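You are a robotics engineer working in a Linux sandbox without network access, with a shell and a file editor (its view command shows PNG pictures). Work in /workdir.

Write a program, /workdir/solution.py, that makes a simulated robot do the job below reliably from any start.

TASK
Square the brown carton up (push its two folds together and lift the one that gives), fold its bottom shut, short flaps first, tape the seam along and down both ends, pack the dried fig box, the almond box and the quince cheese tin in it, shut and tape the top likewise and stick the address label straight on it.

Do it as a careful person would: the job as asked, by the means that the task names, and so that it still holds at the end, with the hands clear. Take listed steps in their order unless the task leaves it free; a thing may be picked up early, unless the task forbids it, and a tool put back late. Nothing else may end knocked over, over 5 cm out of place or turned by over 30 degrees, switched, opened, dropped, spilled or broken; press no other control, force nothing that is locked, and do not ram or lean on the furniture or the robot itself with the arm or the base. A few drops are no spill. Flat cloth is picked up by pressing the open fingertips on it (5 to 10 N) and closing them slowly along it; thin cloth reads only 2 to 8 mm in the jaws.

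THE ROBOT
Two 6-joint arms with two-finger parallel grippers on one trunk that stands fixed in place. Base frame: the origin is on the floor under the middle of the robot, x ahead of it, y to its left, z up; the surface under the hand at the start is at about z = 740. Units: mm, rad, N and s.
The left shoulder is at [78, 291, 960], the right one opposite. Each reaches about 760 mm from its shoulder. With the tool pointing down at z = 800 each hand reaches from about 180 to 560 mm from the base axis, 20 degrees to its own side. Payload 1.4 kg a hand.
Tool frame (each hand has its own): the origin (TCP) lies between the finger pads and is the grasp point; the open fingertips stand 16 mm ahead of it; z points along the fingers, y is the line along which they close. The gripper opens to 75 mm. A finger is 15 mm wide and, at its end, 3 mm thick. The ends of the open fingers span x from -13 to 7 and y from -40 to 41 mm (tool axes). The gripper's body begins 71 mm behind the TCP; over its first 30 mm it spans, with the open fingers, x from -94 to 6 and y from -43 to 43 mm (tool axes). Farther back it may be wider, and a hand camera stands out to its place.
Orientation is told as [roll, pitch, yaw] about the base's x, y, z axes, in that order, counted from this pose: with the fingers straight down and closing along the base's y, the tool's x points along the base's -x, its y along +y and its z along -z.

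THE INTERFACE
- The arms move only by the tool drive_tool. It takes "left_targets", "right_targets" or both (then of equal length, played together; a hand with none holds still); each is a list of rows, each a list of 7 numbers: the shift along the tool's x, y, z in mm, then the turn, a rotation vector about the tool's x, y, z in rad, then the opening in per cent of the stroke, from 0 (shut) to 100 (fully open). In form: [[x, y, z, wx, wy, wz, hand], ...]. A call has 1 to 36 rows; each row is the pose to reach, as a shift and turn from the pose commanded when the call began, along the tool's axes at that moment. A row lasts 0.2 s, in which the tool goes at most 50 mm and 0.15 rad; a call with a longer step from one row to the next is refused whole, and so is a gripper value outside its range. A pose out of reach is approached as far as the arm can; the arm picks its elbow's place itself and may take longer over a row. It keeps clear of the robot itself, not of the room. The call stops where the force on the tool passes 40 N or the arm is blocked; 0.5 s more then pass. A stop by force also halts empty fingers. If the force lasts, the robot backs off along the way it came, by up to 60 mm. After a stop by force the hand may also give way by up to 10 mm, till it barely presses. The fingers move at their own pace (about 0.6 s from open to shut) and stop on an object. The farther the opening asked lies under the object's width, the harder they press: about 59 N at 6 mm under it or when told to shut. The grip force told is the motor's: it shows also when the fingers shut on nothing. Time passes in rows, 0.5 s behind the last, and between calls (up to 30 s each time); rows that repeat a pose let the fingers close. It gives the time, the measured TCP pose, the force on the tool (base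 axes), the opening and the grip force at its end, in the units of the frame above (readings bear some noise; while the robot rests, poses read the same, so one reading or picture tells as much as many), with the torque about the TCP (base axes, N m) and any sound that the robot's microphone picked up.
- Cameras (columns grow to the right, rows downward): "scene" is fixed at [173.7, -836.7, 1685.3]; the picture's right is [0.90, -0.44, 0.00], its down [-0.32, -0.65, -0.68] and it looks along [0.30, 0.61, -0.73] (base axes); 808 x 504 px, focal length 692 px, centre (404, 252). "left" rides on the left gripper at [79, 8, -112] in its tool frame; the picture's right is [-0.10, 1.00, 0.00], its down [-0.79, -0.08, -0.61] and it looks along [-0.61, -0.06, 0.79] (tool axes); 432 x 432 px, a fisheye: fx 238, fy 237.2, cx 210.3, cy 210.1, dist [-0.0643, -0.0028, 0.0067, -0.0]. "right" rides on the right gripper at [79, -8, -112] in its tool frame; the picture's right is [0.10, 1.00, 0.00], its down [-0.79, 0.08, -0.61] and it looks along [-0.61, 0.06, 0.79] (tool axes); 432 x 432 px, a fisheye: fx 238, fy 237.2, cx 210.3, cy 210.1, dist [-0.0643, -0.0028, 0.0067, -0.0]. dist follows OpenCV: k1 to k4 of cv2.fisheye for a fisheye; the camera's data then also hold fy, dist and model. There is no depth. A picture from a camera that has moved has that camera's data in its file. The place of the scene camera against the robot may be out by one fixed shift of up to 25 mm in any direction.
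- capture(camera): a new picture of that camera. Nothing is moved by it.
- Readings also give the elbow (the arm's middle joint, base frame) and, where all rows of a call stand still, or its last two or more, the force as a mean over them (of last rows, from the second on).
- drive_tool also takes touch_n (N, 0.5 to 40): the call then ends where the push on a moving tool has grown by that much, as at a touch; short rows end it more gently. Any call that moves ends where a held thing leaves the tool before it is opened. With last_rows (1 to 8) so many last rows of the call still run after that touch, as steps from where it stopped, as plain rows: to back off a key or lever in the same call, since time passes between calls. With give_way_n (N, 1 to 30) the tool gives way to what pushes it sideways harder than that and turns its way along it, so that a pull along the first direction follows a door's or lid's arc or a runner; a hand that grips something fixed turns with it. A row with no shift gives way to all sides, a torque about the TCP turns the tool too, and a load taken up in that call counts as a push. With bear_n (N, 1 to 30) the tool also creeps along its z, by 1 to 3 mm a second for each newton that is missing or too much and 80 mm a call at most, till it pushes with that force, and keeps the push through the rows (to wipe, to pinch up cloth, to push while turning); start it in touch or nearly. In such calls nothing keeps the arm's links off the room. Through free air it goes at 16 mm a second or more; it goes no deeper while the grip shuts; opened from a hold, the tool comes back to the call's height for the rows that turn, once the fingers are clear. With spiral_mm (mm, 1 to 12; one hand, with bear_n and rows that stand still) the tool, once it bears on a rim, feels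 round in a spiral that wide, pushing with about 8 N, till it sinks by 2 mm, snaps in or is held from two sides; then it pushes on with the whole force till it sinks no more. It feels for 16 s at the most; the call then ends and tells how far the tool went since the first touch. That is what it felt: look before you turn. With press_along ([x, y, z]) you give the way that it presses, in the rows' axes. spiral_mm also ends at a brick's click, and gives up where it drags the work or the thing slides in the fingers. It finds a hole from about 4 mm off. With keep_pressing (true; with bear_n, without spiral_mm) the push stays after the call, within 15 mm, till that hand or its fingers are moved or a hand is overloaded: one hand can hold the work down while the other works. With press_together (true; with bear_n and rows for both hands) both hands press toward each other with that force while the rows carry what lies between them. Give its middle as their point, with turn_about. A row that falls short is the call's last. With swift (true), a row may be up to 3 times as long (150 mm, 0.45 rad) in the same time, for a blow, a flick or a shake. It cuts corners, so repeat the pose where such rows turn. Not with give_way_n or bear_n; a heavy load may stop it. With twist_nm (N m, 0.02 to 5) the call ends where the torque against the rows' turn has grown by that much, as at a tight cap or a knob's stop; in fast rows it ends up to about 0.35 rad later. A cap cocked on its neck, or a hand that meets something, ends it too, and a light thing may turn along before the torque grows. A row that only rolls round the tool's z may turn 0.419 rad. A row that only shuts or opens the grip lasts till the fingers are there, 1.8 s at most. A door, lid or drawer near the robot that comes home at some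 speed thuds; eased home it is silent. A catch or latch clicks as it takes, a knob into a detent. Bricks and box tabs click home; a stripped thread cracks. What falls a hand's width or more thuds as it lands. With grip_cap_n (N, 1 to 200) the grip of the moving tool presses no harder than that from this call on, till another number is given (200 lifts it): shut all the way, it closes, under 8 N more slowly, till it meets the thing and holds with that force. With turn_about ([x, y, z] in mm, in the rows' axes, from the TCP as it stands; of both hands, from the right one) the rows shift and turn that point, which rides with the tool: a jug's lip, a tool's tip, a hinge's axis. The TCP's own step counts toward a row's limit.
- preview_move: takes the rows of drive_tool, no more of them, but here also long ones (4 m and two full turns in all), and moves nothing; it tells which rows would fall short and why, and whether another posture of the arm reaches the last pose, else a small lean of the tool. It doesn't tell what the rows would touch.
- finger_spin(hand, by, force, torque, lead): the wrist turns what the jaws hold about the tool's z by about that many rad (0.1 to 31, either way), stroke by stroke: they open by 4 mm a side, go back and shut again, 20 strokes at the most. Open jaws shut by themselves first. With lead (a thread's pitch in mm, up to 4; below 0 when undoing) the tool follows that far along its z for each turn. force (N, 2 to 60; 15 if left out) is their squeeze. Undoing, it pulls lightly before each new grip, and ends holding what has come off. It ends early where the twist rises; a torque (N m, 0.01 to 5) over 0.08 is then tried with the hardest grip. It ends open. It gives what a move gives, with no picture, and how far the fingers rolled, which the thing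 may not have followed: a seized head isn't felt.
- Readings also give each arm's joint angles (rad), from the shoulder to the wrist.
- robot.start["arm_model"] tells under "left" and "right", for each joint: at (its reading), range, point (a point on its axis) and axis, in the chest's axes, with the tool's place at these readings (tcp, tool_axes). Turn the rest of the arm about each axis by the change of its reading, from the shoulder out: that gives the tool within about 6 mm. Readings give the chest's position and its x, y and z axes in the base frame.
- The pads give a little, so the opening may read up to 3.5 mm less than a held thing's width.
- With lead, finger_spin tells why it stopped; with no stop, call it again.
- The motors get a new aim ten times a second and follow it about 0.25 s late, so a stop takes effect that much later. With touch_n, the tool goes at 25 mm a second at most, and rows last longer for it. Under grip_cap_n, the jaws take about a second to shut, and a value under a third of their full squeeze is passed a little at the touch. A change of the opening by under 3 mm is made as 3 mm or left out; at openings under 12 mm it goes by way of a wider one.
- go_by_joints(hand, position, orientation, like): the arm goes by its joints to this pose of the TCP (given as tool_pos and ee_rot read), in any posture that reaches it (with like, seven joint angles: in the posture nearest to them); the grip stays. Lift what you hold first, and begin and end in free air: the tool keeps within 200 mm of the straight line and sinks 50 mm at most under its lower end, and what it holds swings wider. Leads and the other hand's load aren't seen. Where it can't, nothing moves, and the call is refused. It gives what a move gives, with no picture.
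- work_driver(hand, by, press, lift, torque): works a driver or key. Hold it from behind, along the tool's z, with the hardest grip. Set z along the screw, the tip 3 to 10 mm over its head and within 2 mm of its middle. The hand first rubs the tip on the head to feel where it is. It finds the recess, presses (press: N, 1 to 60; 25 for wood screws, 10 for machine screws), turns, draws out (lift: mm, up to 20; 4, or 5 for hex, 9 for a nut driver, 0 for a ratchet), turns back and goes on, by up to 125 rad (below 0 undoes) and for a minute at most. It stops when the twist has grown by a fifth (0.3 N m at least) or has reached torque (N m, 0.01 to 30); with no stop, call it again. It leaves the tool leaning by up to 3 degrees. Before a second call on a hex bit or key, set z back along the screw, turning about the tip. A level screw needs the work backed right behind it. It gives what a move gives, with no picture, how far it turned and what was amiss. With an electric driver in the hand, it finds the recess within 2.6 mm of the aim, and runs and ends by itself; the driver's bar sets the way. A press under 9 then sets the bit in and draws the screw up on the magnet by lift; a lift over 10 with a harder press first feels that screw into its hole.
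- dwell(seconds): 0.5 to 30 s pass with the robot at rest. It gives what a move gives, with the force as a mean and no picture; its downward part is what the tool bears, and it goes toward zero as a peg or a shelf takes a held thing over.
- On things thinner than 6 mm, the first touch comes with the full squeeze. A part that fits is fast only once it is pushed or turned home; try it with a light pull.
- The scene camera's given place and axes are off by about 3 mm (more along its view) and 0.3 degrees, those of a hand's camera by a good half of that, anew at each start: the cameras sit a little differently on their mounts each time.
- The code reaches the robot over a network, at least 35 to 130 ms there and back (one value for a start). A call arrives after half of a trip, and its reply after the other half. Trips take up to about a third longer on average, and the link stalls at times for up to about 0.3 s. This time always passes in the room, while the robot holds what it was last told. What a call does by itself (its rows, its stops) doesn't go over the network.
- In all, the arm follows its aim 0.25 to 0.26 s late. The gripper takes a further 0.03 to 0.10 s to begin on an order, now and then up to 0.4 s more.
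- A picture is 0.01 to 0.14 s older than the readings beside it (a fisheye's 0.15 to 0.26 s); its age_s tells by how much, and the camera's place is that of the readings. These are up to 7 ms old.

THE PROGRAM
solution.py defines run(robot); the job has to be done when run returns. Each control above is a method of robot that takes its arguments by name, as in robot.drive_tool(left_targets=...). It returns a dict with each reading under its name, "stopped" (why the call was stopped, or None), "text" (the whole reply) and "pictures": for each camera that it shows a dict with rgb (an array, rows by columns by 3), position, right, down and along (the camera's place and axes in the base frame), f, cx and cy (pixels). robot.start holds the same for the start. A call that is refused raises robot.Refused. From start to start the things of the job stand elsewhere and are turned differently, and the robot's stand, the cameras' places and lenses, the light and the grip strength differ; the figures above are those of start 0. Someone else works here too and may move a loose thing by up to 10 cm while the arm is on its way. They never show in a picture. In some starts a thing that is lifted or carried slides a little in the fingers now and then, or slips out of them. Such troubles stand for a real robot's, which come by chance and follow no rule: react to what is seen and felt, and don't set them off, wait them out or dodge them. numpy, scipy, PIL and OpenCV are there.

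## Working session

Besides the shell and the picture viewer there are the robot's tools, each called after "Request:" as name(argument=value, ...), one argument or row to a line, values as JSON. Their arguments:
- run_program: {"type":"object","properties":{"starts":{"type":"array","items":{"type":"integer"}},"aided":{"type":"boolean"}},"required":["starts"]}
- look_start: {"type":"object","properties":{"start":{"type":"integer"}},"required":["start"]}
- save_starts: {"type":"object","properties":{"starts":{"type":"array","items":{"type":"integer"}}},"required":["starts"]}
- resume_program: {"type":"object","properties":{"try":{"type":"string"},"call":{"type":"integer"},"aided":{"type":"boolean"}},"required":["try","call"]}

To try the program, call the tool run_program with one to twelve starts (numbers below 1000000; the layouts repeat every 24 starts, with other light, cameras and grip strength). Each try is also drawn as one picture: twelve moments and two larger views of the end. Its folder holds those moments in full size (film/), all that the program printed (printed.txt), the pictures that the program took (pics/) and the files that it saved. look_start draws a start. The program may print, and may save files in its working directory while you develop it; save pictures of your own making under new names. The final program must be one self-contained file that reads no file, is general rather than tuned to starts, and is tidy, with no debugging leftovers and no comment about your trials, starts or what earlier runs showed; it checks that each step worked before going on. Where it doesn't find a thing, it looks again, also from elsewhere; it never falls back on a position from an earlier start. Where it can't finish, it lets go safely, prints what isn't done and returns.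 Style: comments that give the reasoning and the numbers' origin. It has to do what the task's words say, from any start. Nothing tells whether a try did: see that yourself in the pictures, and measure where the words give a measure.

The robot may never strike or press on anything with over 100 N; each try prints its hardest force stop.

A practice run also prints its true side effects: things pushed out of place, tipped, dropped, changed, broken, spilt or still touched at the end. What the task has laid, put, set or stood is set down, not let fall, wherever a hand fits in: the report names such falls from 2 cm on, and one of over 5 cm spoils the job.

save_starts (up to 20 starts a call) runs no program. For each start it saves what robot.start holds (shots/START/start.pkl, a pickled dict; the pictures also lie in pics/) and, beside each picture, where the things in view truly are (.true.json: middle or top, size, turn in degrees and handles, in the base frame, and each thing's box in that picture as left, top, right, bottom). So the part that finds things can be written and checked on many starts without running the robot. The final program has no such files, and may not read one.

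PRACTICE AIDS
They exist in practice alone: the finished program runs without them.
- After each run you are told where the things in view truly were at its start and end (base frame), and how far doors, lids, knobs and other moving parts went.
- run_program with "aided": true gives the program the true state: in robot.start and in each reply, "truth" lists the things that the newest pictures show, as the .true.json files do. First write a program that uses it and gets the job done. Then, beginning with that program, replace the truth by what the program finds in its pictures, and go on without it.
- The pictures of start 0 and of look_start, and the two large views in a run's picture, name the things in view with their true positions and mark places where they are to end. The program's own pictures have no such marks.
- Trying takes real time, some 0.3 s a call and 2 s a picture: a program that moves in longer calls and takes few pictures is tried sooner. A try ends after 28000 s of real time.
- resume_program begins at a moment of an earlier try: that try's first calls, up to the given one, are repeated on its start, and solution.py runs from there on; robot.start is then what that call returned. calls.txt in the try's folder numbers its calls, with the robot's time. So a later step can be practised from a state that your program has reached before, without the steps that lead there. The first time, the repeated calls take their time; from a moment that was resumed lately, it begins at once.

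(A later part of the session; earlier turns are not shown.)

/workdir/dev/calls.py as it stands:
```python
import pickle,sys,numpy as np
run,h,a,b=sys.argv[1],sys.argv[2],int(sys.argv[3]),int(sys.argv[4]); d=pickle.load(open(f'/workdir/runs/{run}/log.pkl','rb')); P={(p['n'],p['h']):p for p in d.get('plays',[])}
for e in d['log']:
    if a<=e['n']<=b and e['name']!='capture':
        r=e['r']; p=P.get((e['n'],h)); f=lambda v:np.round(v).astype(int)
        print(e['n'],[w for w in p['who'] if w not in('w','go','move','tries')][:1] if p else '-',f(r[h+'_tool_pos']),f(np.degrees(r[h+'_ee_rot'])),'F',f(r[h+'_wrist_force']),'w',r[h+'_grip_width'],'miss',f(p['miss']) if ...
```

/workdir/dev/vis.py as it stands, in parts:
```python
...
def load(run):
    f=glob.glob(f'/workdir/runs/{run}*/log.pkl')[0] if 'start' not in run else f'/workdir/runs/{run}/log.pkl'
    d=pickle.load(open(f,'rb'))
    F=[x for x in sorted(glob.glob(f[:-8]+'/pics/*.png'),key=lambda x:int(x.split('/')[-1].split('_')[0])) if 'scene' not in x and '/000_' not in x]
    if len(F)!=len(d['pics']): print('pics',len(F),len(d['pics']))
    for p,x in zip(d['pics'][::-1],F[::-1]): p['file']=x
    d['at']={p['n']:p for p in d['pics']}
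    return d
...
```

```bash
cd /workdir && export OMP_NUM_THREADS=1 && python3 dev/calls.py 085_start48 right 749 762; python3 - <<'E'
import pickle,glob,numpy as np
for f in sorted(glob.glob('/workdir/runs/08[15]*/log.pkl')):
    d=pickle.load(open(f,'rb')); P=[p for p in d['plays'] if 'lay_tape' in p['who'] and p['h']=='right']
    T=[]
    for p in P:
        t=tuple(np.degrees(p['trim']).round(1))
        if t not in T: T.append(t)
    print(f.split('/')[-2],*[np.array(t) for t in T[:3]])
E
ls runs/085_start48/film
```

```text
749 ['roll'] [447 179 928] [-91  -8  96] F [-2 -6 -2] w 21.8 miss [ 1  4 -5] 
750 ['roll'] [440 186 922] [-90  -6  99] F [ 4  6 -5] w 21.8 miss [3 3 1] 
751 ['roll'] [438 188 925] [-90  -7  99] F [-1 -3 -2] w 21.8 miss [2 2 2] 
752 ['roll'] [437 194 928] [-91 -11  99] F [-2 -6 -1] w 21.8 miss [ 2  7 -4] 
753 ['roll'] [437 201 917] [-90  -8  99] F [-2 -8 -2] w 21.8 miss [ 1  6 -6] 
754 ['roll'] [440 196 912] [-90  -6  99] F [-1  3 -2] w 21.8 miss [1 3 8] 
755 ['roll'] [440 196 910] [-90  -6  99] F [-2  3  1] w 21.8 miss [ 2  6 27] rip
756 ['roll'] [440 195 907] [-90  -5  99] F [-2  7  2] w 21.8 miss [ 4  6 40] 
757 ['roll'] [441 196 901] [-91  -4  99] F [-2  2  8] w 21.8 miss [ 6  6 63] 
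758 ['roll'] [439 203 875] [-89 -14  97] F [-1 -3 -3] w 21.8 miss [0 3 4] rip
759 - [439 203 875] [-89 -14  97] F [-2 -2 -2] w 21.8 miss  
760 - [439 203 875] [-89 -14  97] F [-1 -3 -2] w 21.8 miss  
761 ['roll'] [448 102 975] [-90 -56  98] F [-2 -2 -4] w 21.8 miss [ 0  0 -2] 
762 ['roll'] [ 441  138 1016] [-92 -56 100] F [-4 -5 -2] w 21.8 miss [1 0 4] 
081_start25
081_start26 [ 0.1 -0.1  0.4 -1.2 -0.  -0.3] [ 0.  -0.6  1.  -0.6  0.2  0.2]
081_start27 [ 0.1  0.2  0.3 -0.8 -0.2 -0.2] [ 0.   0.1  0.4 -1.   0.  -0.2]
081_start28
081_start30 [ 0.1  0.4  0.5 -1.6  0.1  0. ] [-0.2  0.2  0.1 -1.4 -0.4  0. ]
081_start34 [ 0.   0.3 -0.2 -1.7 -0.  -0. ] [ 0.6  0.1  0.2 -1.2  1.1  0. ]
081_start35 [-0.1  0.5  0.  -1.4 -0.1 -0.1] [-0.   0.   0.6 -1.6  0.2 -0.1]
081_start36 [ 0.1 -0.2  0.  -0.4  0.  -0.2] [ 0.2 -0.1  0.2 -0.9  0.3  0.1]
081_start37 [-0.   0.6 -0.  -1.3  0.   0.2] [-0.2 -0.   0.7 -1.2 -0.4  0.3]
081_start45 [-0.1 -0.   0.7 -1.4 -0.4 -0.3] [ 0.2 -0.1  0.4 -1.2  0.9  0. ]
081_start46 [-0.2 -0.1  0.6 -1.4 -0.5 -0.1] [-0.2 -0.2  0.2 -0.6  0.1  0.2]
081_start47 [-0.2  0.1  0.9 -1.1 -0.2  0. ] [-0.2 -0.3  0.1 -0.3 -0.3  0. ]
085_start48 [ 0.1 -0.7  0.4 -1.6 -0.1 -0.2] [ 0.2 -0.5  0.3 -1.1  0.  -0.2] [-0.  -0.5  0.7 -2.1 -0.2 -0.4]
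085_start49 [-0.2 -0.5 -0.3 -1.2 -0.5  0. ] [ 0.  -0.5  0.2 -1.5 -0.   0. ]
085_start50 [-0.1 -0.4 -0.1 -0.9  0.  -0.2] [ 0.  -0.8 -0.1 -2.5  0.2 -0. ] [-0.1 -0.7 -0.1 -1.2  0.  -0.1]
085_start52 [-0.1 -0.5 -0.2 -1.6 -0.2  0.1] [-0.2 -0.6  0.6 -2.  -0.4  0.2] [-0.2 -0.7  0.4 -1.4 -0.2  0.1]
085_start53 [ 0.3 -0.5  0.  -1.3  0.3 -0.2] [ 0.2 -0.6  0.6 -1.6  0.3 -0.1]
085_start55 [-0.3 -0.4  0.2 -1.8 -0.4  0. ] [ 0.2 -0.9  0.7 -1.3  0.4  0.1]
085_start56 [ 0.2 -0.5 -0.4 -1.3  0.  -0.1] [ 0.  -0.2  0.7 -1.8 -0.  -0.2] [-0.  -0.4  0.4 -1.5 -0.3 -0.1]
085_start57 [-0.1 -0.9  0.5 -1.6 -0.1 -0. ]
085_start61 [-0.  -0.2  0.  -1.6 -0.1  0. ] [-0.3 -0.6  0.6 -1.2 -0.5  0. ] [ 0.1 -0.4  0.3 -1.7 -0.   0.2]
085_start62 [ 0.1 -0.6 -0.  -1.4  0.2 -0.1] [ 0.1 -0.4  0.4 -1.3 -0.1 -0.1] [ 0.1 -0.9  0.7 -1.2 -0.1 -0. ]
085_start63 [-0.2 -0.1 -0.  -1.9 -0.5 -0.1] [ 0.3 -0.4 -0.  -1.8  0.3  0.2]
085_start64 [ 0.1 -0.3  0.3 -1.7  0.1 -0.1] [-0.2 -0.2  0.4 -1.5 -0.6 -0.3] [-0.1 -0.4  0.5 -1.4 -0.1  0.1]
00_0s.png
01_51s.png
02_119s.png
03_188s.png
04_333s.png
05_524s.png
06_809s.png
07_998s.png
08_1234s.png
09_1526s.png
10_1985s.png
11_2341s.png
```

```bash
cd /workdir && for s in 49 50 61; do echo "--- $s"; dev/L 085_start$s '^square' 130 | sed '/stand_up/q' | grep -v 'choose l -125' | sed -E 's/ tilt 90//; s/UP n.* m/m/'; done
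```

```text
--- 49
square ([460 -120] 0d) t=154 #93
 drag ([460 -120] 0d) t=154 #93
 [#97 r] c=[382 -78 745] yaw 10.4 skew 2 m125 s1.00 | err [-1 -1 -1] [0.3 0.2 0.3] sk0 0 0 0 0
 [#104 r] c=[455 -121 745] yaw -3.1 skew 2 m157 s0.89 | err [-3 -1 -1] [-0.3 0.3 0.1] sk-0 -0 0 0 0
 [#107 r] c=[454 -119 745] yaw -2.9 skew 2 m121 s0.91 | err [-4 0 -2] [-0.4 0.5 0.2] sk-0 -0 0 0 0
 [#111 l] c=[456 -121 746] yaw -2.8 skew 2 m172 s0.93 | err [-2 -2 0] [-0.2 0.4 0.3] sk0 -0 0 0 0
 [#126 r] NO FIT | true c=[489 -92 746] yaw -4.1 skew 2 UP n1 l-0 f-1 r1
 [#129 r] NO FIT | true c=[489 -92 746] yaw -4.1 skew 2 UP n1 l-0 f-1 r1
 [#132 r] c=[465 -99 748] yaw -4.0 skew 2 m114 s0.79 | err [-3 -10 2] [0.5 0.1 0. ] sk0 -1 0 1 -1
 !!RETRY the carton does not stay square
 [#136 l] c=[467 -89 747] yaw -4.1 skew 2 m175 s0.96 | err [-2 0 0] [-0.1 -0.2 -0. ] sk-0 -1 0 1 -1
 drag ([460 -120] 0d) t=282 #136
 [#140 r] c=[468 -88 745] yaw -3.7 skew 2 m131 s0.99 | err [0 1 -1] [0.3 0.2 0.4] sk-0 -1 0 1 -1
 [#147 r] c=[457 -120 746] yaw 3.3 skew 2 m146 s0.88 | err [-3 -2 -1] [-0.4 0.3 -0.4] sk-0 -1 0 1 -1
 [#150 r] c=[456 -118 745] yaw 3.8 skew 2 m121 s0.90 | err [-3 0 -1] [-0.4 0.5 0.1] sk-0 -1 0 1 -1
 [#154 l] c=[459 -119 747] yaw 4.1 skew 2 m161 s0.85 | err [0 -1 0] [-0.2 0.4 0.4] sk0 -1 0 1 -1
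 [#169 r] c=[456 -45 817] yaw 4.0 skew 88 m184 s0.75 | err [-3 -1 -2] [-0.3 0.2 1. ] sk-2 -0 -1 -2 0
stand_up [452 -94] 5d t=390 #169
--- 50
square ([470 -120] 0d) t=200 #112
 drag ([470 -120] 0d) t=200 #112
 [#117 r] c=[487 -73 747] yaw 61.8 skew 2 m129 s0.91 | err [2 0 1] [0.1 0.4 0.3] sk0 0 0 0 0
 [#126 r] c=[445 -140 745] yaw 30.7 skew 2 m203 s0.91 | err [-2 -1 -2] [-0.2 0.4 -0.1] sk-0 -0 0 0 0
 drag ([470 -120] 0d) t=233 #126
 [#129 r] c=[447 -138 746] yaw 31.1 skew 2 m125 s0.99 | err [0 1 0] [0.3 0.1 0.2] sk-0 -0 0 0 0
 [#136 r] c=[463 -128 745] yaw 6.4 skew 2 m153 s0.85 | err [-3 -2 -2] [-0.2 0.3 -0.7] sk-0 -0 0 0 0
 drag ([470 -120] 0d) t=256 #136
 choose l 0.42 ([-45 -25 6] -60d 24d)
 [#139 r] c=[466 -125 746] yaw 7.3 skew 2 m125 s0.99 | err [0 1 -1] [0.1 0.1 0.3] sk-0 -0 0 0 0
 [#146 r] c=[463 -119 744] yaw 2.0 skew 2 m159 s0.88 | err [-3 -1 -2] [-0.2 0.6 -0.1] sk-0 -0 0 0 -0
 [#149 r] c=[463 -120 745] yaw 2.0 skew 2 m119 s0.89 | err [-3 -2 -2] [-0.4 0.5 -0.1] sk-0 -0 0 0 -0
 [#153 l] c=[466 -122 748] yaw 2.3 skew 2 m174 s0.94 | err [0 -4 2] [-0.8 -0.1 0.2] sk-0 -0 0 0 -0
 [#168 r] c=[469 -114 747] yaw -1.8 skew 2 m72 s0.75 | err [-3 -6 0] [0.1 0.1 1.1] sk0 -0 0 0 -0
 !!RETRY the carton does not stay square
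 [#172 l] c=[474 -111 747] yaw -2.9 skew 2 m177 s0.98 | err [2 -3 0] [-0. -0.2 0. ] sk0 -0 0 0 -0
 [#175 r] c=[468 -109 744] yaw -3.0 skew 2 m118 s0.91 | err [-4 -1 -2] [-0.3 0.4 -0.1] sk0 -0 0 0 -0
 [#180 l] c=[470 -110 750] yaw -2.7 skew 2 m154 s0.86 | err [-2 -2 3] [-0.7 0.2 0.1] sk0 -0 0 0 -0
 [#195 r] c=[476 -35 816] yaw -2.8 skew 89 m176 s0.72 | err [-1 -2 -3] [-0.5 0.2 0.3] sk-1 0 0 -1 1
stand_up [452 -94] 5d t=461 #195
--- 61
square ([470 -180] 0d) t=159 #91
 drag ([470 -180] 0d) t=159 #91
 [#95 r] c=[443 -92 745] yaw -94.0 skew 2 m176 s0.92 | err [2 2 -1] [-0.2 -0.1 -0.1] sk0 0 0 0 0
 [#105 r] c=[466 -188 745] yaw -1.9 skew 2 m140 s0.83 | err [-3 -1 -2] [-0.1 0.2 -0. ] sk-0 -0 0 0 0
 [#108 r] c=[466 -187 745] yaw -2.1 skew 2 m118 s0.92 | err [-3 0 -1] [-0.2 0.2 -0.2] sk0 -0 0 0 0
 [#112 l] c=[471 -194 750] yaw -1.8 skew 2 tilt 91 m160 s0.88 | err [2 -6 3] [-0.9 -0.6 0.1] sk0 -0 0 0 0
 [#127 r] NO FIT | true c=[485 -179 746] yaw -8.9 skew 2 UP n0 l0 f0 r?
 [#130 r] NO FIT | true c=[485 -179 746] yaw -8.9 skew 2 UP n0 l0 f0 r?
 [#133 r] c=[472 -182 747] yaw -5.8 skew 2 m74 s0.57 | err [-8 -6 1] [0.1 0.3 3.1] sk0 -0 0 0 ?
 !!RETRY the carton does not stay square
 [#137 l] c=[482 -180 748] yaw -7.8 skew 2 tilt 91 m147 s0.77 | err [2 -4 2] [0.1 -0.7 1.1] sk0 -0 0 0 ?
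 drag ([470 -180] 0d) t=307 #137
 [#141 r] c=[481 -177 745] yaw -8.9 skew 2 m123 s1.00 | err [2 0 -1] [0.3 -0. -0. ] sk0 -0 0 0 ?
 [#148 r] c=[467 -184 745] yaw 3.0 skew 2 m141 s0.86 | err [-3 -1 -2] [-0.1 0.4 -0.3] sk-0 -0 0 0 -0
 [#151 r] c=[467 -184 745] yaw 3.0 skew 2 m111 s0.87 | err [-3 -1 -1] [-0.1 0.2 -0.3] sk-0 -0 0 0 -0
 [#155 l] c=[474 -189 750] yaw 3.5 skew 2 tilt 91 m158 s0.86 | err [3 -6 4] [-0.8 -0.6 0.2] sk-0 -0 0 0 -0
 [#170 r] NO FIT | true c=[485 -174 746] yaw -3.0 skew 2 UP n0 l0 f0 r?
 [#173 r] c=[475 -173 747] yaw -1.1 skew 2 m69 s0.53 | err [-4 -2 1] [0.2 -0.2 1.9] sk0 -0 0 0 ?
 !!RETRY the carton does not stay square
 [#177 l] c=[482 -175 748] yaw -2.1 skew 2 tilt 91 m162 s0.88 | err [3 -3 1] [0.2 -0.6 1. ] sk0 -0 0 0 ?
 [#180 r] c=[476 -174 745] yaw -3.1 skew 2 m104 s0.85 | err [-4 -3 -1] [-0.1 0.3 -0.1] sk0 -0 0 0 -0
 [#185 l] c=[481 -180 749] yaw -3.0 skew 2 tilt 91 m147 s0.85 | err [1 -8 2] [-0.9 -0.7 0.1] sk0 -0 0 0 -0
 [#200 r] c=[484 -101 816] yaw -4.0 skew 87 m189 s0.78 | err [-4 0 -3] [-0.5 -0. -0.6] sk-1 0 0 -1 -1
stand_up [452 -94] 5d t=527 #200
```

```bash
cd /workdir && dev/L 085_start49 '^return_gun' 170; dev/L 085_start55 '^return_gun' 170; dev/L 085_start53 '^park_gun' 170 | head -14;  dev/L 085_start62 'take left fig' 170 | head -16; dev/L 085_start56 'mark packed' 150 | sed -n '/^bend_long/,/^crease/p' | sed -E 's/ tilt 90//'
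```

```text
return_gun t=1804 #780
 take right gun ([-95 -28 -6] R) t=1804 #780
 [#784] gun@[413 -585]34 err [1.3 -3.3 0. ] -0.1
 put right gun@[457 -327]25 t=1817 #787
 >> #793 t=1826 right hand out of reach, approached as far as the arm can : row 1 (row 1: the arm can't take that pose from this posture; short by 0.0 mm and 0.105 rad)
 [#795] gun@[481 -332]23 err [-1.2 -4.1 0.1] -0.1
 !!RETRY the gun keeps being moved
 [#799 r] c=[455 -107 794] yaw 4.0 skew 92 UP n90 l90 f90 r90 m176 s0.72 | err [-1 2 -3] [-0.1 0. -0.2] sk0 -0 -2 -0 -2
 take right gun ([-95 -28 -6] R) t=1836 #799
 [#803] gun@[482 -329]23 err [0.2 -1.4 0.1] 0.1
 put right gun@[457 -327]25 t=1848 #806
 [#814] gun@[459 -317]23 err [-1.3 3. -0.6] 1.0
== mark done call 814 t=1856 cpu 74
== mark x call 815 t=1859 cpu 74
The parcel is packed, taped and labelled.
END t=1859 calls 815 cpu 74
return_gun t=1633 #711
 take right gun ([-95 -28 -6] R) t=1633 #711
 [#715] gun@[421 -590]34 err [-3.4 -3.3 -0.1] 0.2
 put right gun@[594 -356]5 t=1645 #718
 STOP #719 stopped in row 5 (right hand): the held thing left the tool; the commanded pose is now the measured one
 !!RETRY stopped in row 5 (right hand): the held thing left the tool; the commanded pose is now the measured one
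 [#725 r] c=[459 -113 796] yaw 3.5 skew 93 UP n90 l90 f90 r90 m135 s0.59 | err [-1 0 -2] [-0.2 0.2 -0.2] sk1 -0 -4 -0 -1
 take right gun ([-95 -28 -6] R) t=1659 #725
 [#729] gun@[478 -549]25 err [-0.9 -3.8 -0.6] -0.2
 !!RETRY the gun keeps being moved
 [#733 r] c=[459 -114 796] yaw 3.3 skew 93 UP n90 l90 f90 r90 m134 s0.59 | err [-1 0 -1] [-0.2 0.3 -0.4] sk1 -0 -4 -0 -1
 take right gun ([-95 -28 -6] R) t=1675 #733
 [#737] gun@[477 -549]25 err [-2.6 -4.1 0. ] 0.0
 put right gun@[594 -356]5 t=1688 #740
 [#748] gun@[598 -357]6 err [-1.7 -1.3 0.4] 0.9
== mark done call 748 t=1698 cpu 64
== mark x call 749 t=1701 cpu 64
The parcel is packed, taped and labelled.
END t=1701 calls 749 cpu 64
park_gun t=78 #47
 take right gun ([-95 -28 -6] R) t=78 #47
 [#51] gun NONE
 search right gun [693 -362 769] t=90 #51
 [#55] gun@[695 -367]-12 err [2. 1. -1.] 1.2
 !!RETRY the gun keeps being moved
 [#58 r] c=[537 -122 745] yaw 31.3 skew 2 UP n0 l0 f0 r0 m201 s0.91 | err [1 -1 -1] [0.2 0.1 -0.1] sk0 0 0 0 0
 take right gun ([-95 -28 -6] R) t=103 #58
 [#62] gun@[693 -366]-12 err [0.3 1.3 -0.2] 1.0
 put right gun@[440 -584]37 t=116 #65
set_aside tin .. t=127 #72
 take right tin ([1 0 22] R) t=127 #72
 [#76] tin@[414 -229]80 err [1.2 0.9 -0.6] -0.0
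 put right tin@[415 -410]223 t=142 #79
 take left fig ([1 0 18] R) t=133 #76
 [#80] fig@[498 194]38 err [-1.4 -1.7 -0.8] -0.4
 !!RETRY the fig is not in the left hand
 [#87 l] c=[457 -71 747] yaw 9.7 skew 2 UP n0 l0 f0 r0 m181 s0.86 | err [0 0 0] [-0.1 -0.3 0.2] sk-0 0 0 0 0
 take left fig ([1 0 18] R) t=152 #87
 [#90] fig@[453 260]40 err [-1.8 -4.5 -0.2] -0.1
 !!RETRY the fig keeps being moved
 [#93 l] c=[457 -72 747] yaw 9.6 skew 2 UP n0 l0 f0 r0 m179 s0.85 | err [0 0 1] [-0.1 -0.3 0.2] sk-0 0 0 0 0
set_aside almond .. t=161 #93
 take left almond ([5 0 16] R) t=161 #93
 [#96] almond@[578 327]-31 err [1.5 0.5 -0.8] 0.5
 put left almond@[415 360]-140 t=173 #99
square ([490 -120] 0d) t=184 #106
 drag ([490 -120] 0d) t=184 #106
 choose l 0.90 ([-45 -25 6] -60d 24d)
 [#110 r] c=[458 -70 746] yaw 10.1 skew 2 UP n0 l0 f0 r0 m113 s0.93 | err [0 1 0] [0.4 0.1 0.6] sk-0 0 0 0 0
bend_long far t=1497 #653
 choose l 0.98 (1 75d 85 75d)
 [#657 l] NO FIT | true c=[459 -110 797] yaw 3.9 skew 92 UP n0 l93 f1 r92
 [#661 l] c=[460 -107 796] yaw 4.7 skew 92 UP n1 l92 f0 r94 m183 s0.66 | err [3 -3 -1] [-0.1 0.2 0.8] sk-1 1 -1 -1 2
 [#675 l] c=[460 -107 795] yaw 4.3 skew 91 UP n1 l92 f40 r94 m183 s0.67 | err [3 -4 -2] [-0.2 0.3 0.9] sk-1 1 -1 -1 2
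 [#680 l] c=[461 -106 797] yaw 4.7 skew 91 UP n-0 l94 f17 r94 m213 s0.73 | err [3 -3 -1] [-0.2 -0.1 1.2] sk-1 -0 2 -24 2
 => far 18 (true 41)
 !!RETRY the far flap does not stay folded
 [#685 l] c=[461 -107 795] yaw 4.2 skew 91 UP n-0 l92 f16 r94 m175 s0.55 | err [3 -4 -2] [-0.2 0.3 0.8] sk-1 -1 -1 -25 2
bend_long far t=1591 #685
 choose l 0.98 (1 75d 85 75d)
 choose r -3.95 (-1 60d 85 75d)
 [#689 l] c=[461 -106 795] yaw 5.0 skew 91 UP n-0 l92 f16 r94 m70 s0.52 | err [3 -3 -2] [-0.6 0.2 1.5] sk-1 -1 -1 -25 2
 !!RETRY the flap is not in the left hand
 [#697 l] NO FIT | true c=[464 -131 797] yaw -0.1 skew 92 UP n0 l93 f44 r92
 [#702 l] c=[466 -127 796] yaw 1.1 skew 91 UP n-0 l94 f17 r95 m189 s0.65 | err [4 -3 -1] [0.1 -0. 1.2] sk-1 -1 1 -27 3
 choose l 0.91 (0d 0d 0d 1)
 [#707 l] c=[469 -126 797] yaw 3.3 skew 90 UP n-1 l92 f46 r94 m174 s0.67 | err [7 -1 -1] [-0.1 -0.1 3.4] sk-2 -2 -1 2 3
 => far 44 (true 44)
crease right near t=1643 #707
```

```bash
cd /workdir && ls src dev && wc -l src/*.py && cat src/i_tape.py
```

```text
dev:
B
L
S
b.sh
base.py
cal6.py
calfit.py
calls.py
col.py
common.py
dev.py
dry.py
e1.py
e2.py
e3.py
e4.py
e5.py
e6.py
e7.py
e8.py
ed.py
env.py
errfit.py
fake.py
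gfit.py
gfit2.py
gfit3.py
goods.py
gp.py
guard.py
guard2.py
hb.py
lag.py
lay.py
lay2.py
layouts.py
lb.py
lw.py
mg.py
mk.sh
mk24.py
mksurveys.py
ov.py
ovl.py
pick_survey.py
pk.py
pk2.py
places.py
places2.py
r1.py
rig2.py
s1.py
s2.py
s3.py
s4.py
s5.py
s6.py
search_tape.py
shares.py
sheet.py
shift6
surveys.pkl
t1.py
t2.py
tc.py
tinv.py
tp.py
v1.py
v2.py
v3.py
v4.py
v5.py
v6.py
v7.py
v8.py
vis.py
x0.py
x1.py
x2.py
x3.py
x4.py
x5.py
x6.py
x7.py
x8.py
y1.py
y2.py
y3.py
y4.py
y5.py
y6.py
y7.py
y8.py
y9.py
z1.py
z2.py
z3.py
z4.py
z5.py

src:
a_math.py
b_rig.py
c_model.py
d_eye.py
e_find.py
f_look.py
g_start.py
h_flaps.py
i_tape.py
j_turn.py
k_pack.py
l_label.py
m_job.py
   210 src/a_math.py
   444 src/b_rig.py
    95 src/c_model.py
   228 src/d_eye.py
   277 src/e_find.py
   149 src/f_look.py
   383 src/g_start.py
   235 src/h_flaps.py
   275 src/i_tape.py
    81 src/j_turn.py
    85 src/k_pack.py
   112 src/l_label.py
    57 src/m_job.py
  2631 total


# ---------------------------------------------------------------- the tape gun

# The gun's frame, measured in the pictures: origin in the roll's hub, x to its front, z up as it lies on its side.
ROLLER, ROLLER_RADIUS = vec(107, -63.5, 0), 12.5
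HANDLE_Y, HANDLE_WIDTH = -27.5, 22.0
ROLL = joined(ring(55.1, 25, 90), ring(38.6, 25, 90))
GUN_BALLS = np.array([(28 * np.cos(a), 28 * np.sin(a), 0, 30) for a in np.arange(7) * 2 * np.pi / 7]
                     + [(x, HANDLE_Y, 0, 17) for x in (-70, -100, -125, -150, -175)]
                     + [(x, -52, z, 15) for x in (55, 80, 105) for z in (-14, 14)])


def gun_grip(along, lean, camera):
    """The hand's pose in that frame, across the handle; camera is 1 toward the gun's front and -1 toward its rear."""
    return vec(along, HANDLE_Y, -6), axes(vec(np.sin(lean), 0, -np.cos(lean)), camera * X)


# The wrist only rolls far enough for taping with its camera toward the gun's front, and only reaches a gun that
# points away from the robot with the camera toward its rear. So the gun is parked crosswise and taken anew there.
WORK = gun_grip(-80, -12 * DEG, 1)


def carrying_grip(rig, *places):
    """The grip nearest to the gun's weight that reaches it at these places."""
    options = [((-95 - along) / 100 + lean / 150, gun_grip(along, lean * DEG, -1))
               for along, lean in product((-95, -110, -125), (0, 8, 16, 24, 32, 40))] + [(0.2, WORK)]
    plan = lambda grip: [way for place in places for way in down_to(place, grip)]
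    return rig.choose('right', options, plan, rig.room(['gun']), 50, room=5, other=False)[1][0]


@persistent
def park_gun(rig):
    """Lays the gun at the table's right end."""
    put_back(rig, 'right')
    gun, others = rig.things['gun'], rig.room(['gun'])
    grip, options = carrying_grip(rig, gun), []
    for x, y, turn in product(range(360, 561, 25), range(-660, -449, 25), (70, 85, 100)):
        yaw = heading(vec(x, y, 0) - mount('right')) + turn * DEG
        place = gun.at(vec(x, y, KINDS['gun'].height) - Rz(yaw) @ vec(-90, HANDLE_Y, 0), yaw)
        points = outline([place])
        # It leaves the tin room beside the work zone; only its roll has to be on the table.
        options.append((crowding(points, [WORK_ZONE], 130) + crowding(points, others, 30) + overhang(rig, place.p[None], 80), place))
    place, = rig.choose('right', options, lambda t: down_to(t, grip) + down_to(t, WORK), others, 50, room=5, other=False)[1]
    take(rig, 'right', 'gun', grip)
    put(rig, 'right', place)


@persistent
def return_gun(rig):
    put_back(rig, 'right')
    home = rig.homes['gun']
    take(rig, 'right', 'gun', carrying_grip(rig, rig.things['gun'], home))
    put(rig, 'right', home)
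    find(rig, 'right', 'gun')


def fetch_gun(rig, grip):
    """Takes the gun for taping, and anew if it has slid in the hand."""
    arm = rig.arm['right']
    if has_slid(arm, grip):
        put_back(rig, 'right')
    if not arm.holding:
        if rig.choose('right', [(0,)], lambda: down_to(rig.things['gun'], grip), rig.room(['gun']), 50, 5, False)[0] < 0.3:
            park_gun(rig)
        take(rig, 'right', 'gun', grip)


END, TAIL = LONG / 2 + BOARD, 55      # from the middle to the outside of an end wall; the roller's way down it


def roller_at(c, grip, place, tilt, push=NOTHING, turn=NOTHING):
    """The roller's middle at this place (along, across, above) from the lid's middle; tilt leans the handle ahead."""
    middle, S = seam(c)
    front = -Z * np.cos(tilt) - S[0] * np.sin(tilt)
    G = rot(turn) @ np.column_stack([front, np.cross(S[1], front), S[1]])
    return to(middle + place @ S + G @ (grip[0] - ROLLER), G @ grip[1], None, push @ S)


def hold_beside(rig, path):
    """The shut left hand presses on the near long flap, out of the way of the right arm along this path."""
    middle, (along, across, _) = seam(rig.carton)

    def way(at, back, aside, roll, height=0.0, down=0.0):
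        return tip_at(middle + along * at + across * 58 + Z * height, rot(vec(aside, back, 0)) @ Rz(roll) @ DOWN,
                      TIP_END, 0, -down * Z)

    # The tips grip on the lid at leans of up to 32 degrees.
    options = [(np.hypot(back, aside) / 300 + abs(at) / 1000, at, back * DEG, aside * DEG, roll * DEG)
               for at, back, aside, roll in product((-30, -10, 5, 20, 40), range(-28, 1, 7), range(-30, -5, 6), (-150, *range(-45, 61, 15)))
               if np.hypot(back, aside) < 33]
    rig.arm['left'].spot = TIP_END
    how = rig.choose('left', options, lambda *o: [way(*o, 25), way(*o, -2, 12)], [], 0, room=22, other=path)[1]
    rig.come('left', way(*how, 25))
    rig.move('left', way(*how, 0), speed=6)
    rig.move('left', way(*how, -2, 12), hold=1)


def lift_left(rig):
    """The left hand lets go of the lid and waits high up, above the right arm's way."""
    rig.move('left', to(push=NOTHING), to(rig.arm['left'].aim[0] + 35 * Z), speed=10)
    rig.travel('left', HIGH)


class Roller:
    """Drives the gun's roller over the carton, and corrects the soft arm in the directions in which it is free."""

    def __init__(self, rig):
        self.rig, self.arm = rig, rig.arm['right']
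        self.shift, self.turn, self.last = np.zeros(3), np.zeros(3), None

    def ways(self, *stages, wall=False):
        """A stage is (along, above, tilt, push along, push up). Tape only sticks while the roller lies within 5
        degrees of flat on the card, so on the walls it follows the carton's skew."""
        turn = self.turn + Z * (self.rig.carton.skew - SQUARE) * wall
        return [roller_at(self.rig.carton, self.arm.grip, vec(t, 0, z) + self.shift, tilt, vec(ahead, 0, up), turn)
                for t, z, tilt, ahead, up in stages]

    def roll(self, free, *stages, speed=5):
        """Returns where the roller got to."""
        rig, wall, self.last = self.rig, not free[0], stages[-1]
        rig.move('right', *self.ways(*stages, wall=wall), speed=speed, turn=0.06, hold=1)
        rig.check_grip('right', 'gun')
        middle, S = seam(rig.carton)
        place = S @ (rig.point('right', self.arm.spot) - middle)
        self.shift = np.clip(self.shift - 0.8 * (place - vec(stages[-1][0], 0, stages[-1][1])) * free, -12, 12)
        self.turn = np.clip(0.3 * self.turn - 0.7 * (rotvec(rig.at('right')[1] @ self.arm.aim[1].T)), -0.08, 0.08)
        return place


def left_wall(tilt):
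    """The stages that bound the roller's way over the left edge and down the wall."""
    r = ROLLER_RADIUS
    return [(END - 14, r, tilt, 1, -5), (END + r + 5, 0, tilt, 0, 0), (END + r - 8, -TAIL, tilt, -4.5, 0),
            (END + r + 18, -TAIL, tilt, 0, 0)]


def lay_tape(rig, roller):
    """Rolls the tape up the right wall, along the seam and down the left wall."""
    r, roll, on_wall, on_lid, on_edge = ROLLER_RADIUS, roller.roll, (0, 1, 1), (1, 1, 0), (0, 1, 0)
    roll(on_wall, (-END - r - 12, -TAIL, 0, 0, 0), speed=10)
    roll(on_wall, (-END - r - 4, -TAIL, 0, 0, 0))
    # The tape takes hold from 3.5 N on. Under a push the readings put the roller 4 mm and 1 mm a newton too far.
    pressed = (-END - r + 9, -TAIL, 0, 5.5, 0)
    roll(on_wall, (-END - r + 2, -TAIL, 0, 0, 0), pressed, pressed, (-END - r + 9, -30, 0, 5.5, 0.7))
    roll(on_wall, (-END - r + 8, -12, 0, 4.5, 0.7))
    # It creeps over the edge with little push, or it would jump ahead by 12 mm for each newton.
    corner = roll(on_wall, (-END - r + 6, -4, 0, 2, 0.7))[0]
    for k in range(8):
        place = roll(on_edge, (corner + 4 * k, min(3 + 4 * k, r + 2), 0, 1.8, 0.3))
        if place[0] > corner + r + 3:
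            break
    roller.shift[2] = 0
    roll(on_lid, (place[0] + 3, r, 0, 1.3, -2.5))
    for t in (35, 55, 80):
        roll(on_lid, (t - END, r, 0, 1, -6))
    lift_left(rig)            # 55 mm of tape hold the flaps
    # The more the gun is tilted at the left wall, the lower the right arm passes under the left, and the nearer the stand.
    steep, = rig.choose('right', [((85 - tilt) / 40, tilt * DEG) for tilt in range(70, 86, 3)],
                        lambda tilt: roller.ways(*left_wall(tilt), wall=True), list(rig.things.values()), HANDLE_WIDTH, 9, False)[1]
    for t, share, down in ((0, 0.2, 6), (35, 0.45, 6), (65, 0.7, 5.5), (END - 14, 1, 5)):
        roll(on_lid, (t, r, share * steep, 1, -down))
    hold_beside(rig, roller.ways(*left_wall(steep), wall=True))
    height = roll(on_lid, (END - 8, r, steep, 1, -2))[2]
    for k in range(8):
        if roll(on_edge, (END - 2 + 5 * k, height - min(2 * k, 8), steep, 1, -1.5))[2] < height - 12:
            break
    for z, push in ((-8, 0.5), (-22, 1.5), (-30, 4), (-TAIL, 4.5)):
        roll(on_wall, (END + r - 3 - push, z, steep, -push, -0.3))


def tear_off(rig, roller):
    """Takes the gun off, wherever it has got to, so that the tape runs over the blade. 100 mm of free tape tear there."""
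    rig.check_grip('right', 'gun')
    t, z, tilt = roller.last[:3]
    if t > END:
        roller.roll(NOTHING, (END + ROLLER_RADIUS + 12, z, tilt, 0, 0))
        stages = [(END + ROLLER_RADIUS + out, max(up, z + 10), 35 * DEG) for out, up in ((15, -TAIL), (50, -10), (60, 40), (60, 70))]
    else:
        stages = [(t - 25, z + 30, tilt), (max(t - 80, -END - 55), z + 80, tilt / 2)]
    if t > 0:
        lift_left(rig)
    for stage in stages:
        roller.roll(NOTHING, (*stage, 0, 0), speed=12)


def taping_grip(rig):
    """The grip that leaves the arm most room on the roller's way, and its share of the margins.

    At the left wall the arm is nearly straight, and each degree that the gun is turned takes 8 mm of its reach.
    A hand that leans toward the gun's front gains reach there, and loses it at the right wall.
    """
    r, arm = ROLLER_RADIUS, rig.arm['right']
    stages = [(-END - r - 40, -TAIL, 0, 0, 0), (-END - r + 9, -TAIL, 0, 5.5, 0), *left_wall(78 * DEG)[1:]]

    def plan(grip):
        carry(rig, 'right', 'gun', grip)
        return [roller_at(rig.carton, grip, vec(t, 0, z), tilt, vec(ahead, 0, up), Z * turn)
                for t, z, tilt, ahead, up in stages for turn in (0, rig.carton.skew - SQUARE - 2 * DEG)]

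    options = [(abs(lean + 8) / 50, gun_grip(-80, lean * DEG, 1)) for lean in range(-14, 7, 2)]
    rig.arm['right'] = copy(arm)          # a stand-in that takes each grip in turn
    best = rig.choose('right', options, plan, list(rig.things.values()), HANDLE_WIDTH, room=10, other=False)
    rig.arm['right'] = arm
    return best


@persistent
def tape(rig, place):
    if taping_grip(rig)[0] < 0.6:
        put_back(rig, 'right')
        (shift_open if rig.carton.flaps[UP, 'far'] < 70 * DEG else slide)(rig, place, 10)
    grip, = taping_grip(rig)[1]
    fetch_gun(rig, grip)
    rig.travel('right', *Roller(rig).ways((-END - ROLLER_RADIUS - 45, -TAIL, 0, 0, 0)))
    hold_shut(rig)
    rig.come('right', *Roller(rig).ways((-END - ROLLER_RADIUS - 30, -TAIL, 0, 0, 0)))
    measure_grip(rig, 'right')
    if has_slid(rig.arm['right'], grip):
        raise Retry('the gun slides in the hand')
    roller = Roller(rig)
    try:
        lay_tape(rig, roller)
    finally:
        tear_off(rig, roller)


@persistent
def lay_down(rig):
    """The gun is levelled beside the carton before it goes down: the direct way would swing it out to the table's edge."""
    arm, gun = rig.arm['right'], rig.things['gun']
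    if arm.holding:
        rig.travel('right', on_thing(gun.at(vec(400, -400, gun.p[2]), gun.yaw), arm.grip, 190))
        put(rig, 'right', gun)


@persistent
def taped(rig):
    """Whether tape lies on both flaps all along the seam and 35 mm down each end.

    Its log(red / blue) exceeds that of the card beside it by 0.5 to 2, but from one side glare may wash it out.
    """
    if UP not in look(rig, 'right').taped:
        return False
    spots = [(t, 0) for t in range(-90, 91, 10)] + [(end * END, -z) for end in (-1, 1) for z in range(15, 36, 5)]
    covered = np.zeros((2, len(spots)), bool)
    for hand, end in (('right', -1), ('left', 1), ('left', 0)):
        if not covered.all():
            middle, S = seam(rig.carton)
            rig.rest(OTHER[hand])
            picture = view(rig, hand, middle + S[0] * end * 80, vec(end, 1 - abs(end), 0.9) @ S, 260)
            middle, S = seam(refit(picture, rig.carton).carton)
            points = middle + np.array(spots) @ S[::2]
            orange = cv2.GaussianBlur(picture.redness + picture.yellowness, (0, 0), 1.2)
            at = lambda off: orange[picture.pixels(picture.project(points + off * S[1]))]
            facing = np.array([z == 0 or t * end > 0 for t, z in spots]) & picture.shows(points)
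            covered |= [facing & (at(off) > (at(52) + at(-52)) / 2 + 0.25) for off in (-8, 8)]
    return covered.all()


def fold_flaps(rig, place):
    for wall in ('right', 'left'):
        fold_short(rig, wall, place)
    for wall in ('far', 'near'):
        fold_long(rig, wall, place)


def seal(rig, place):
    """Tapes the seam, with a second strip over the first where that has not held all the way."""
    for _ in range(4):
        tape(rig, place)
        lay_down(rig)
        if taped(rig):
            return
    raise GiveUp('the tape does not stick')
```

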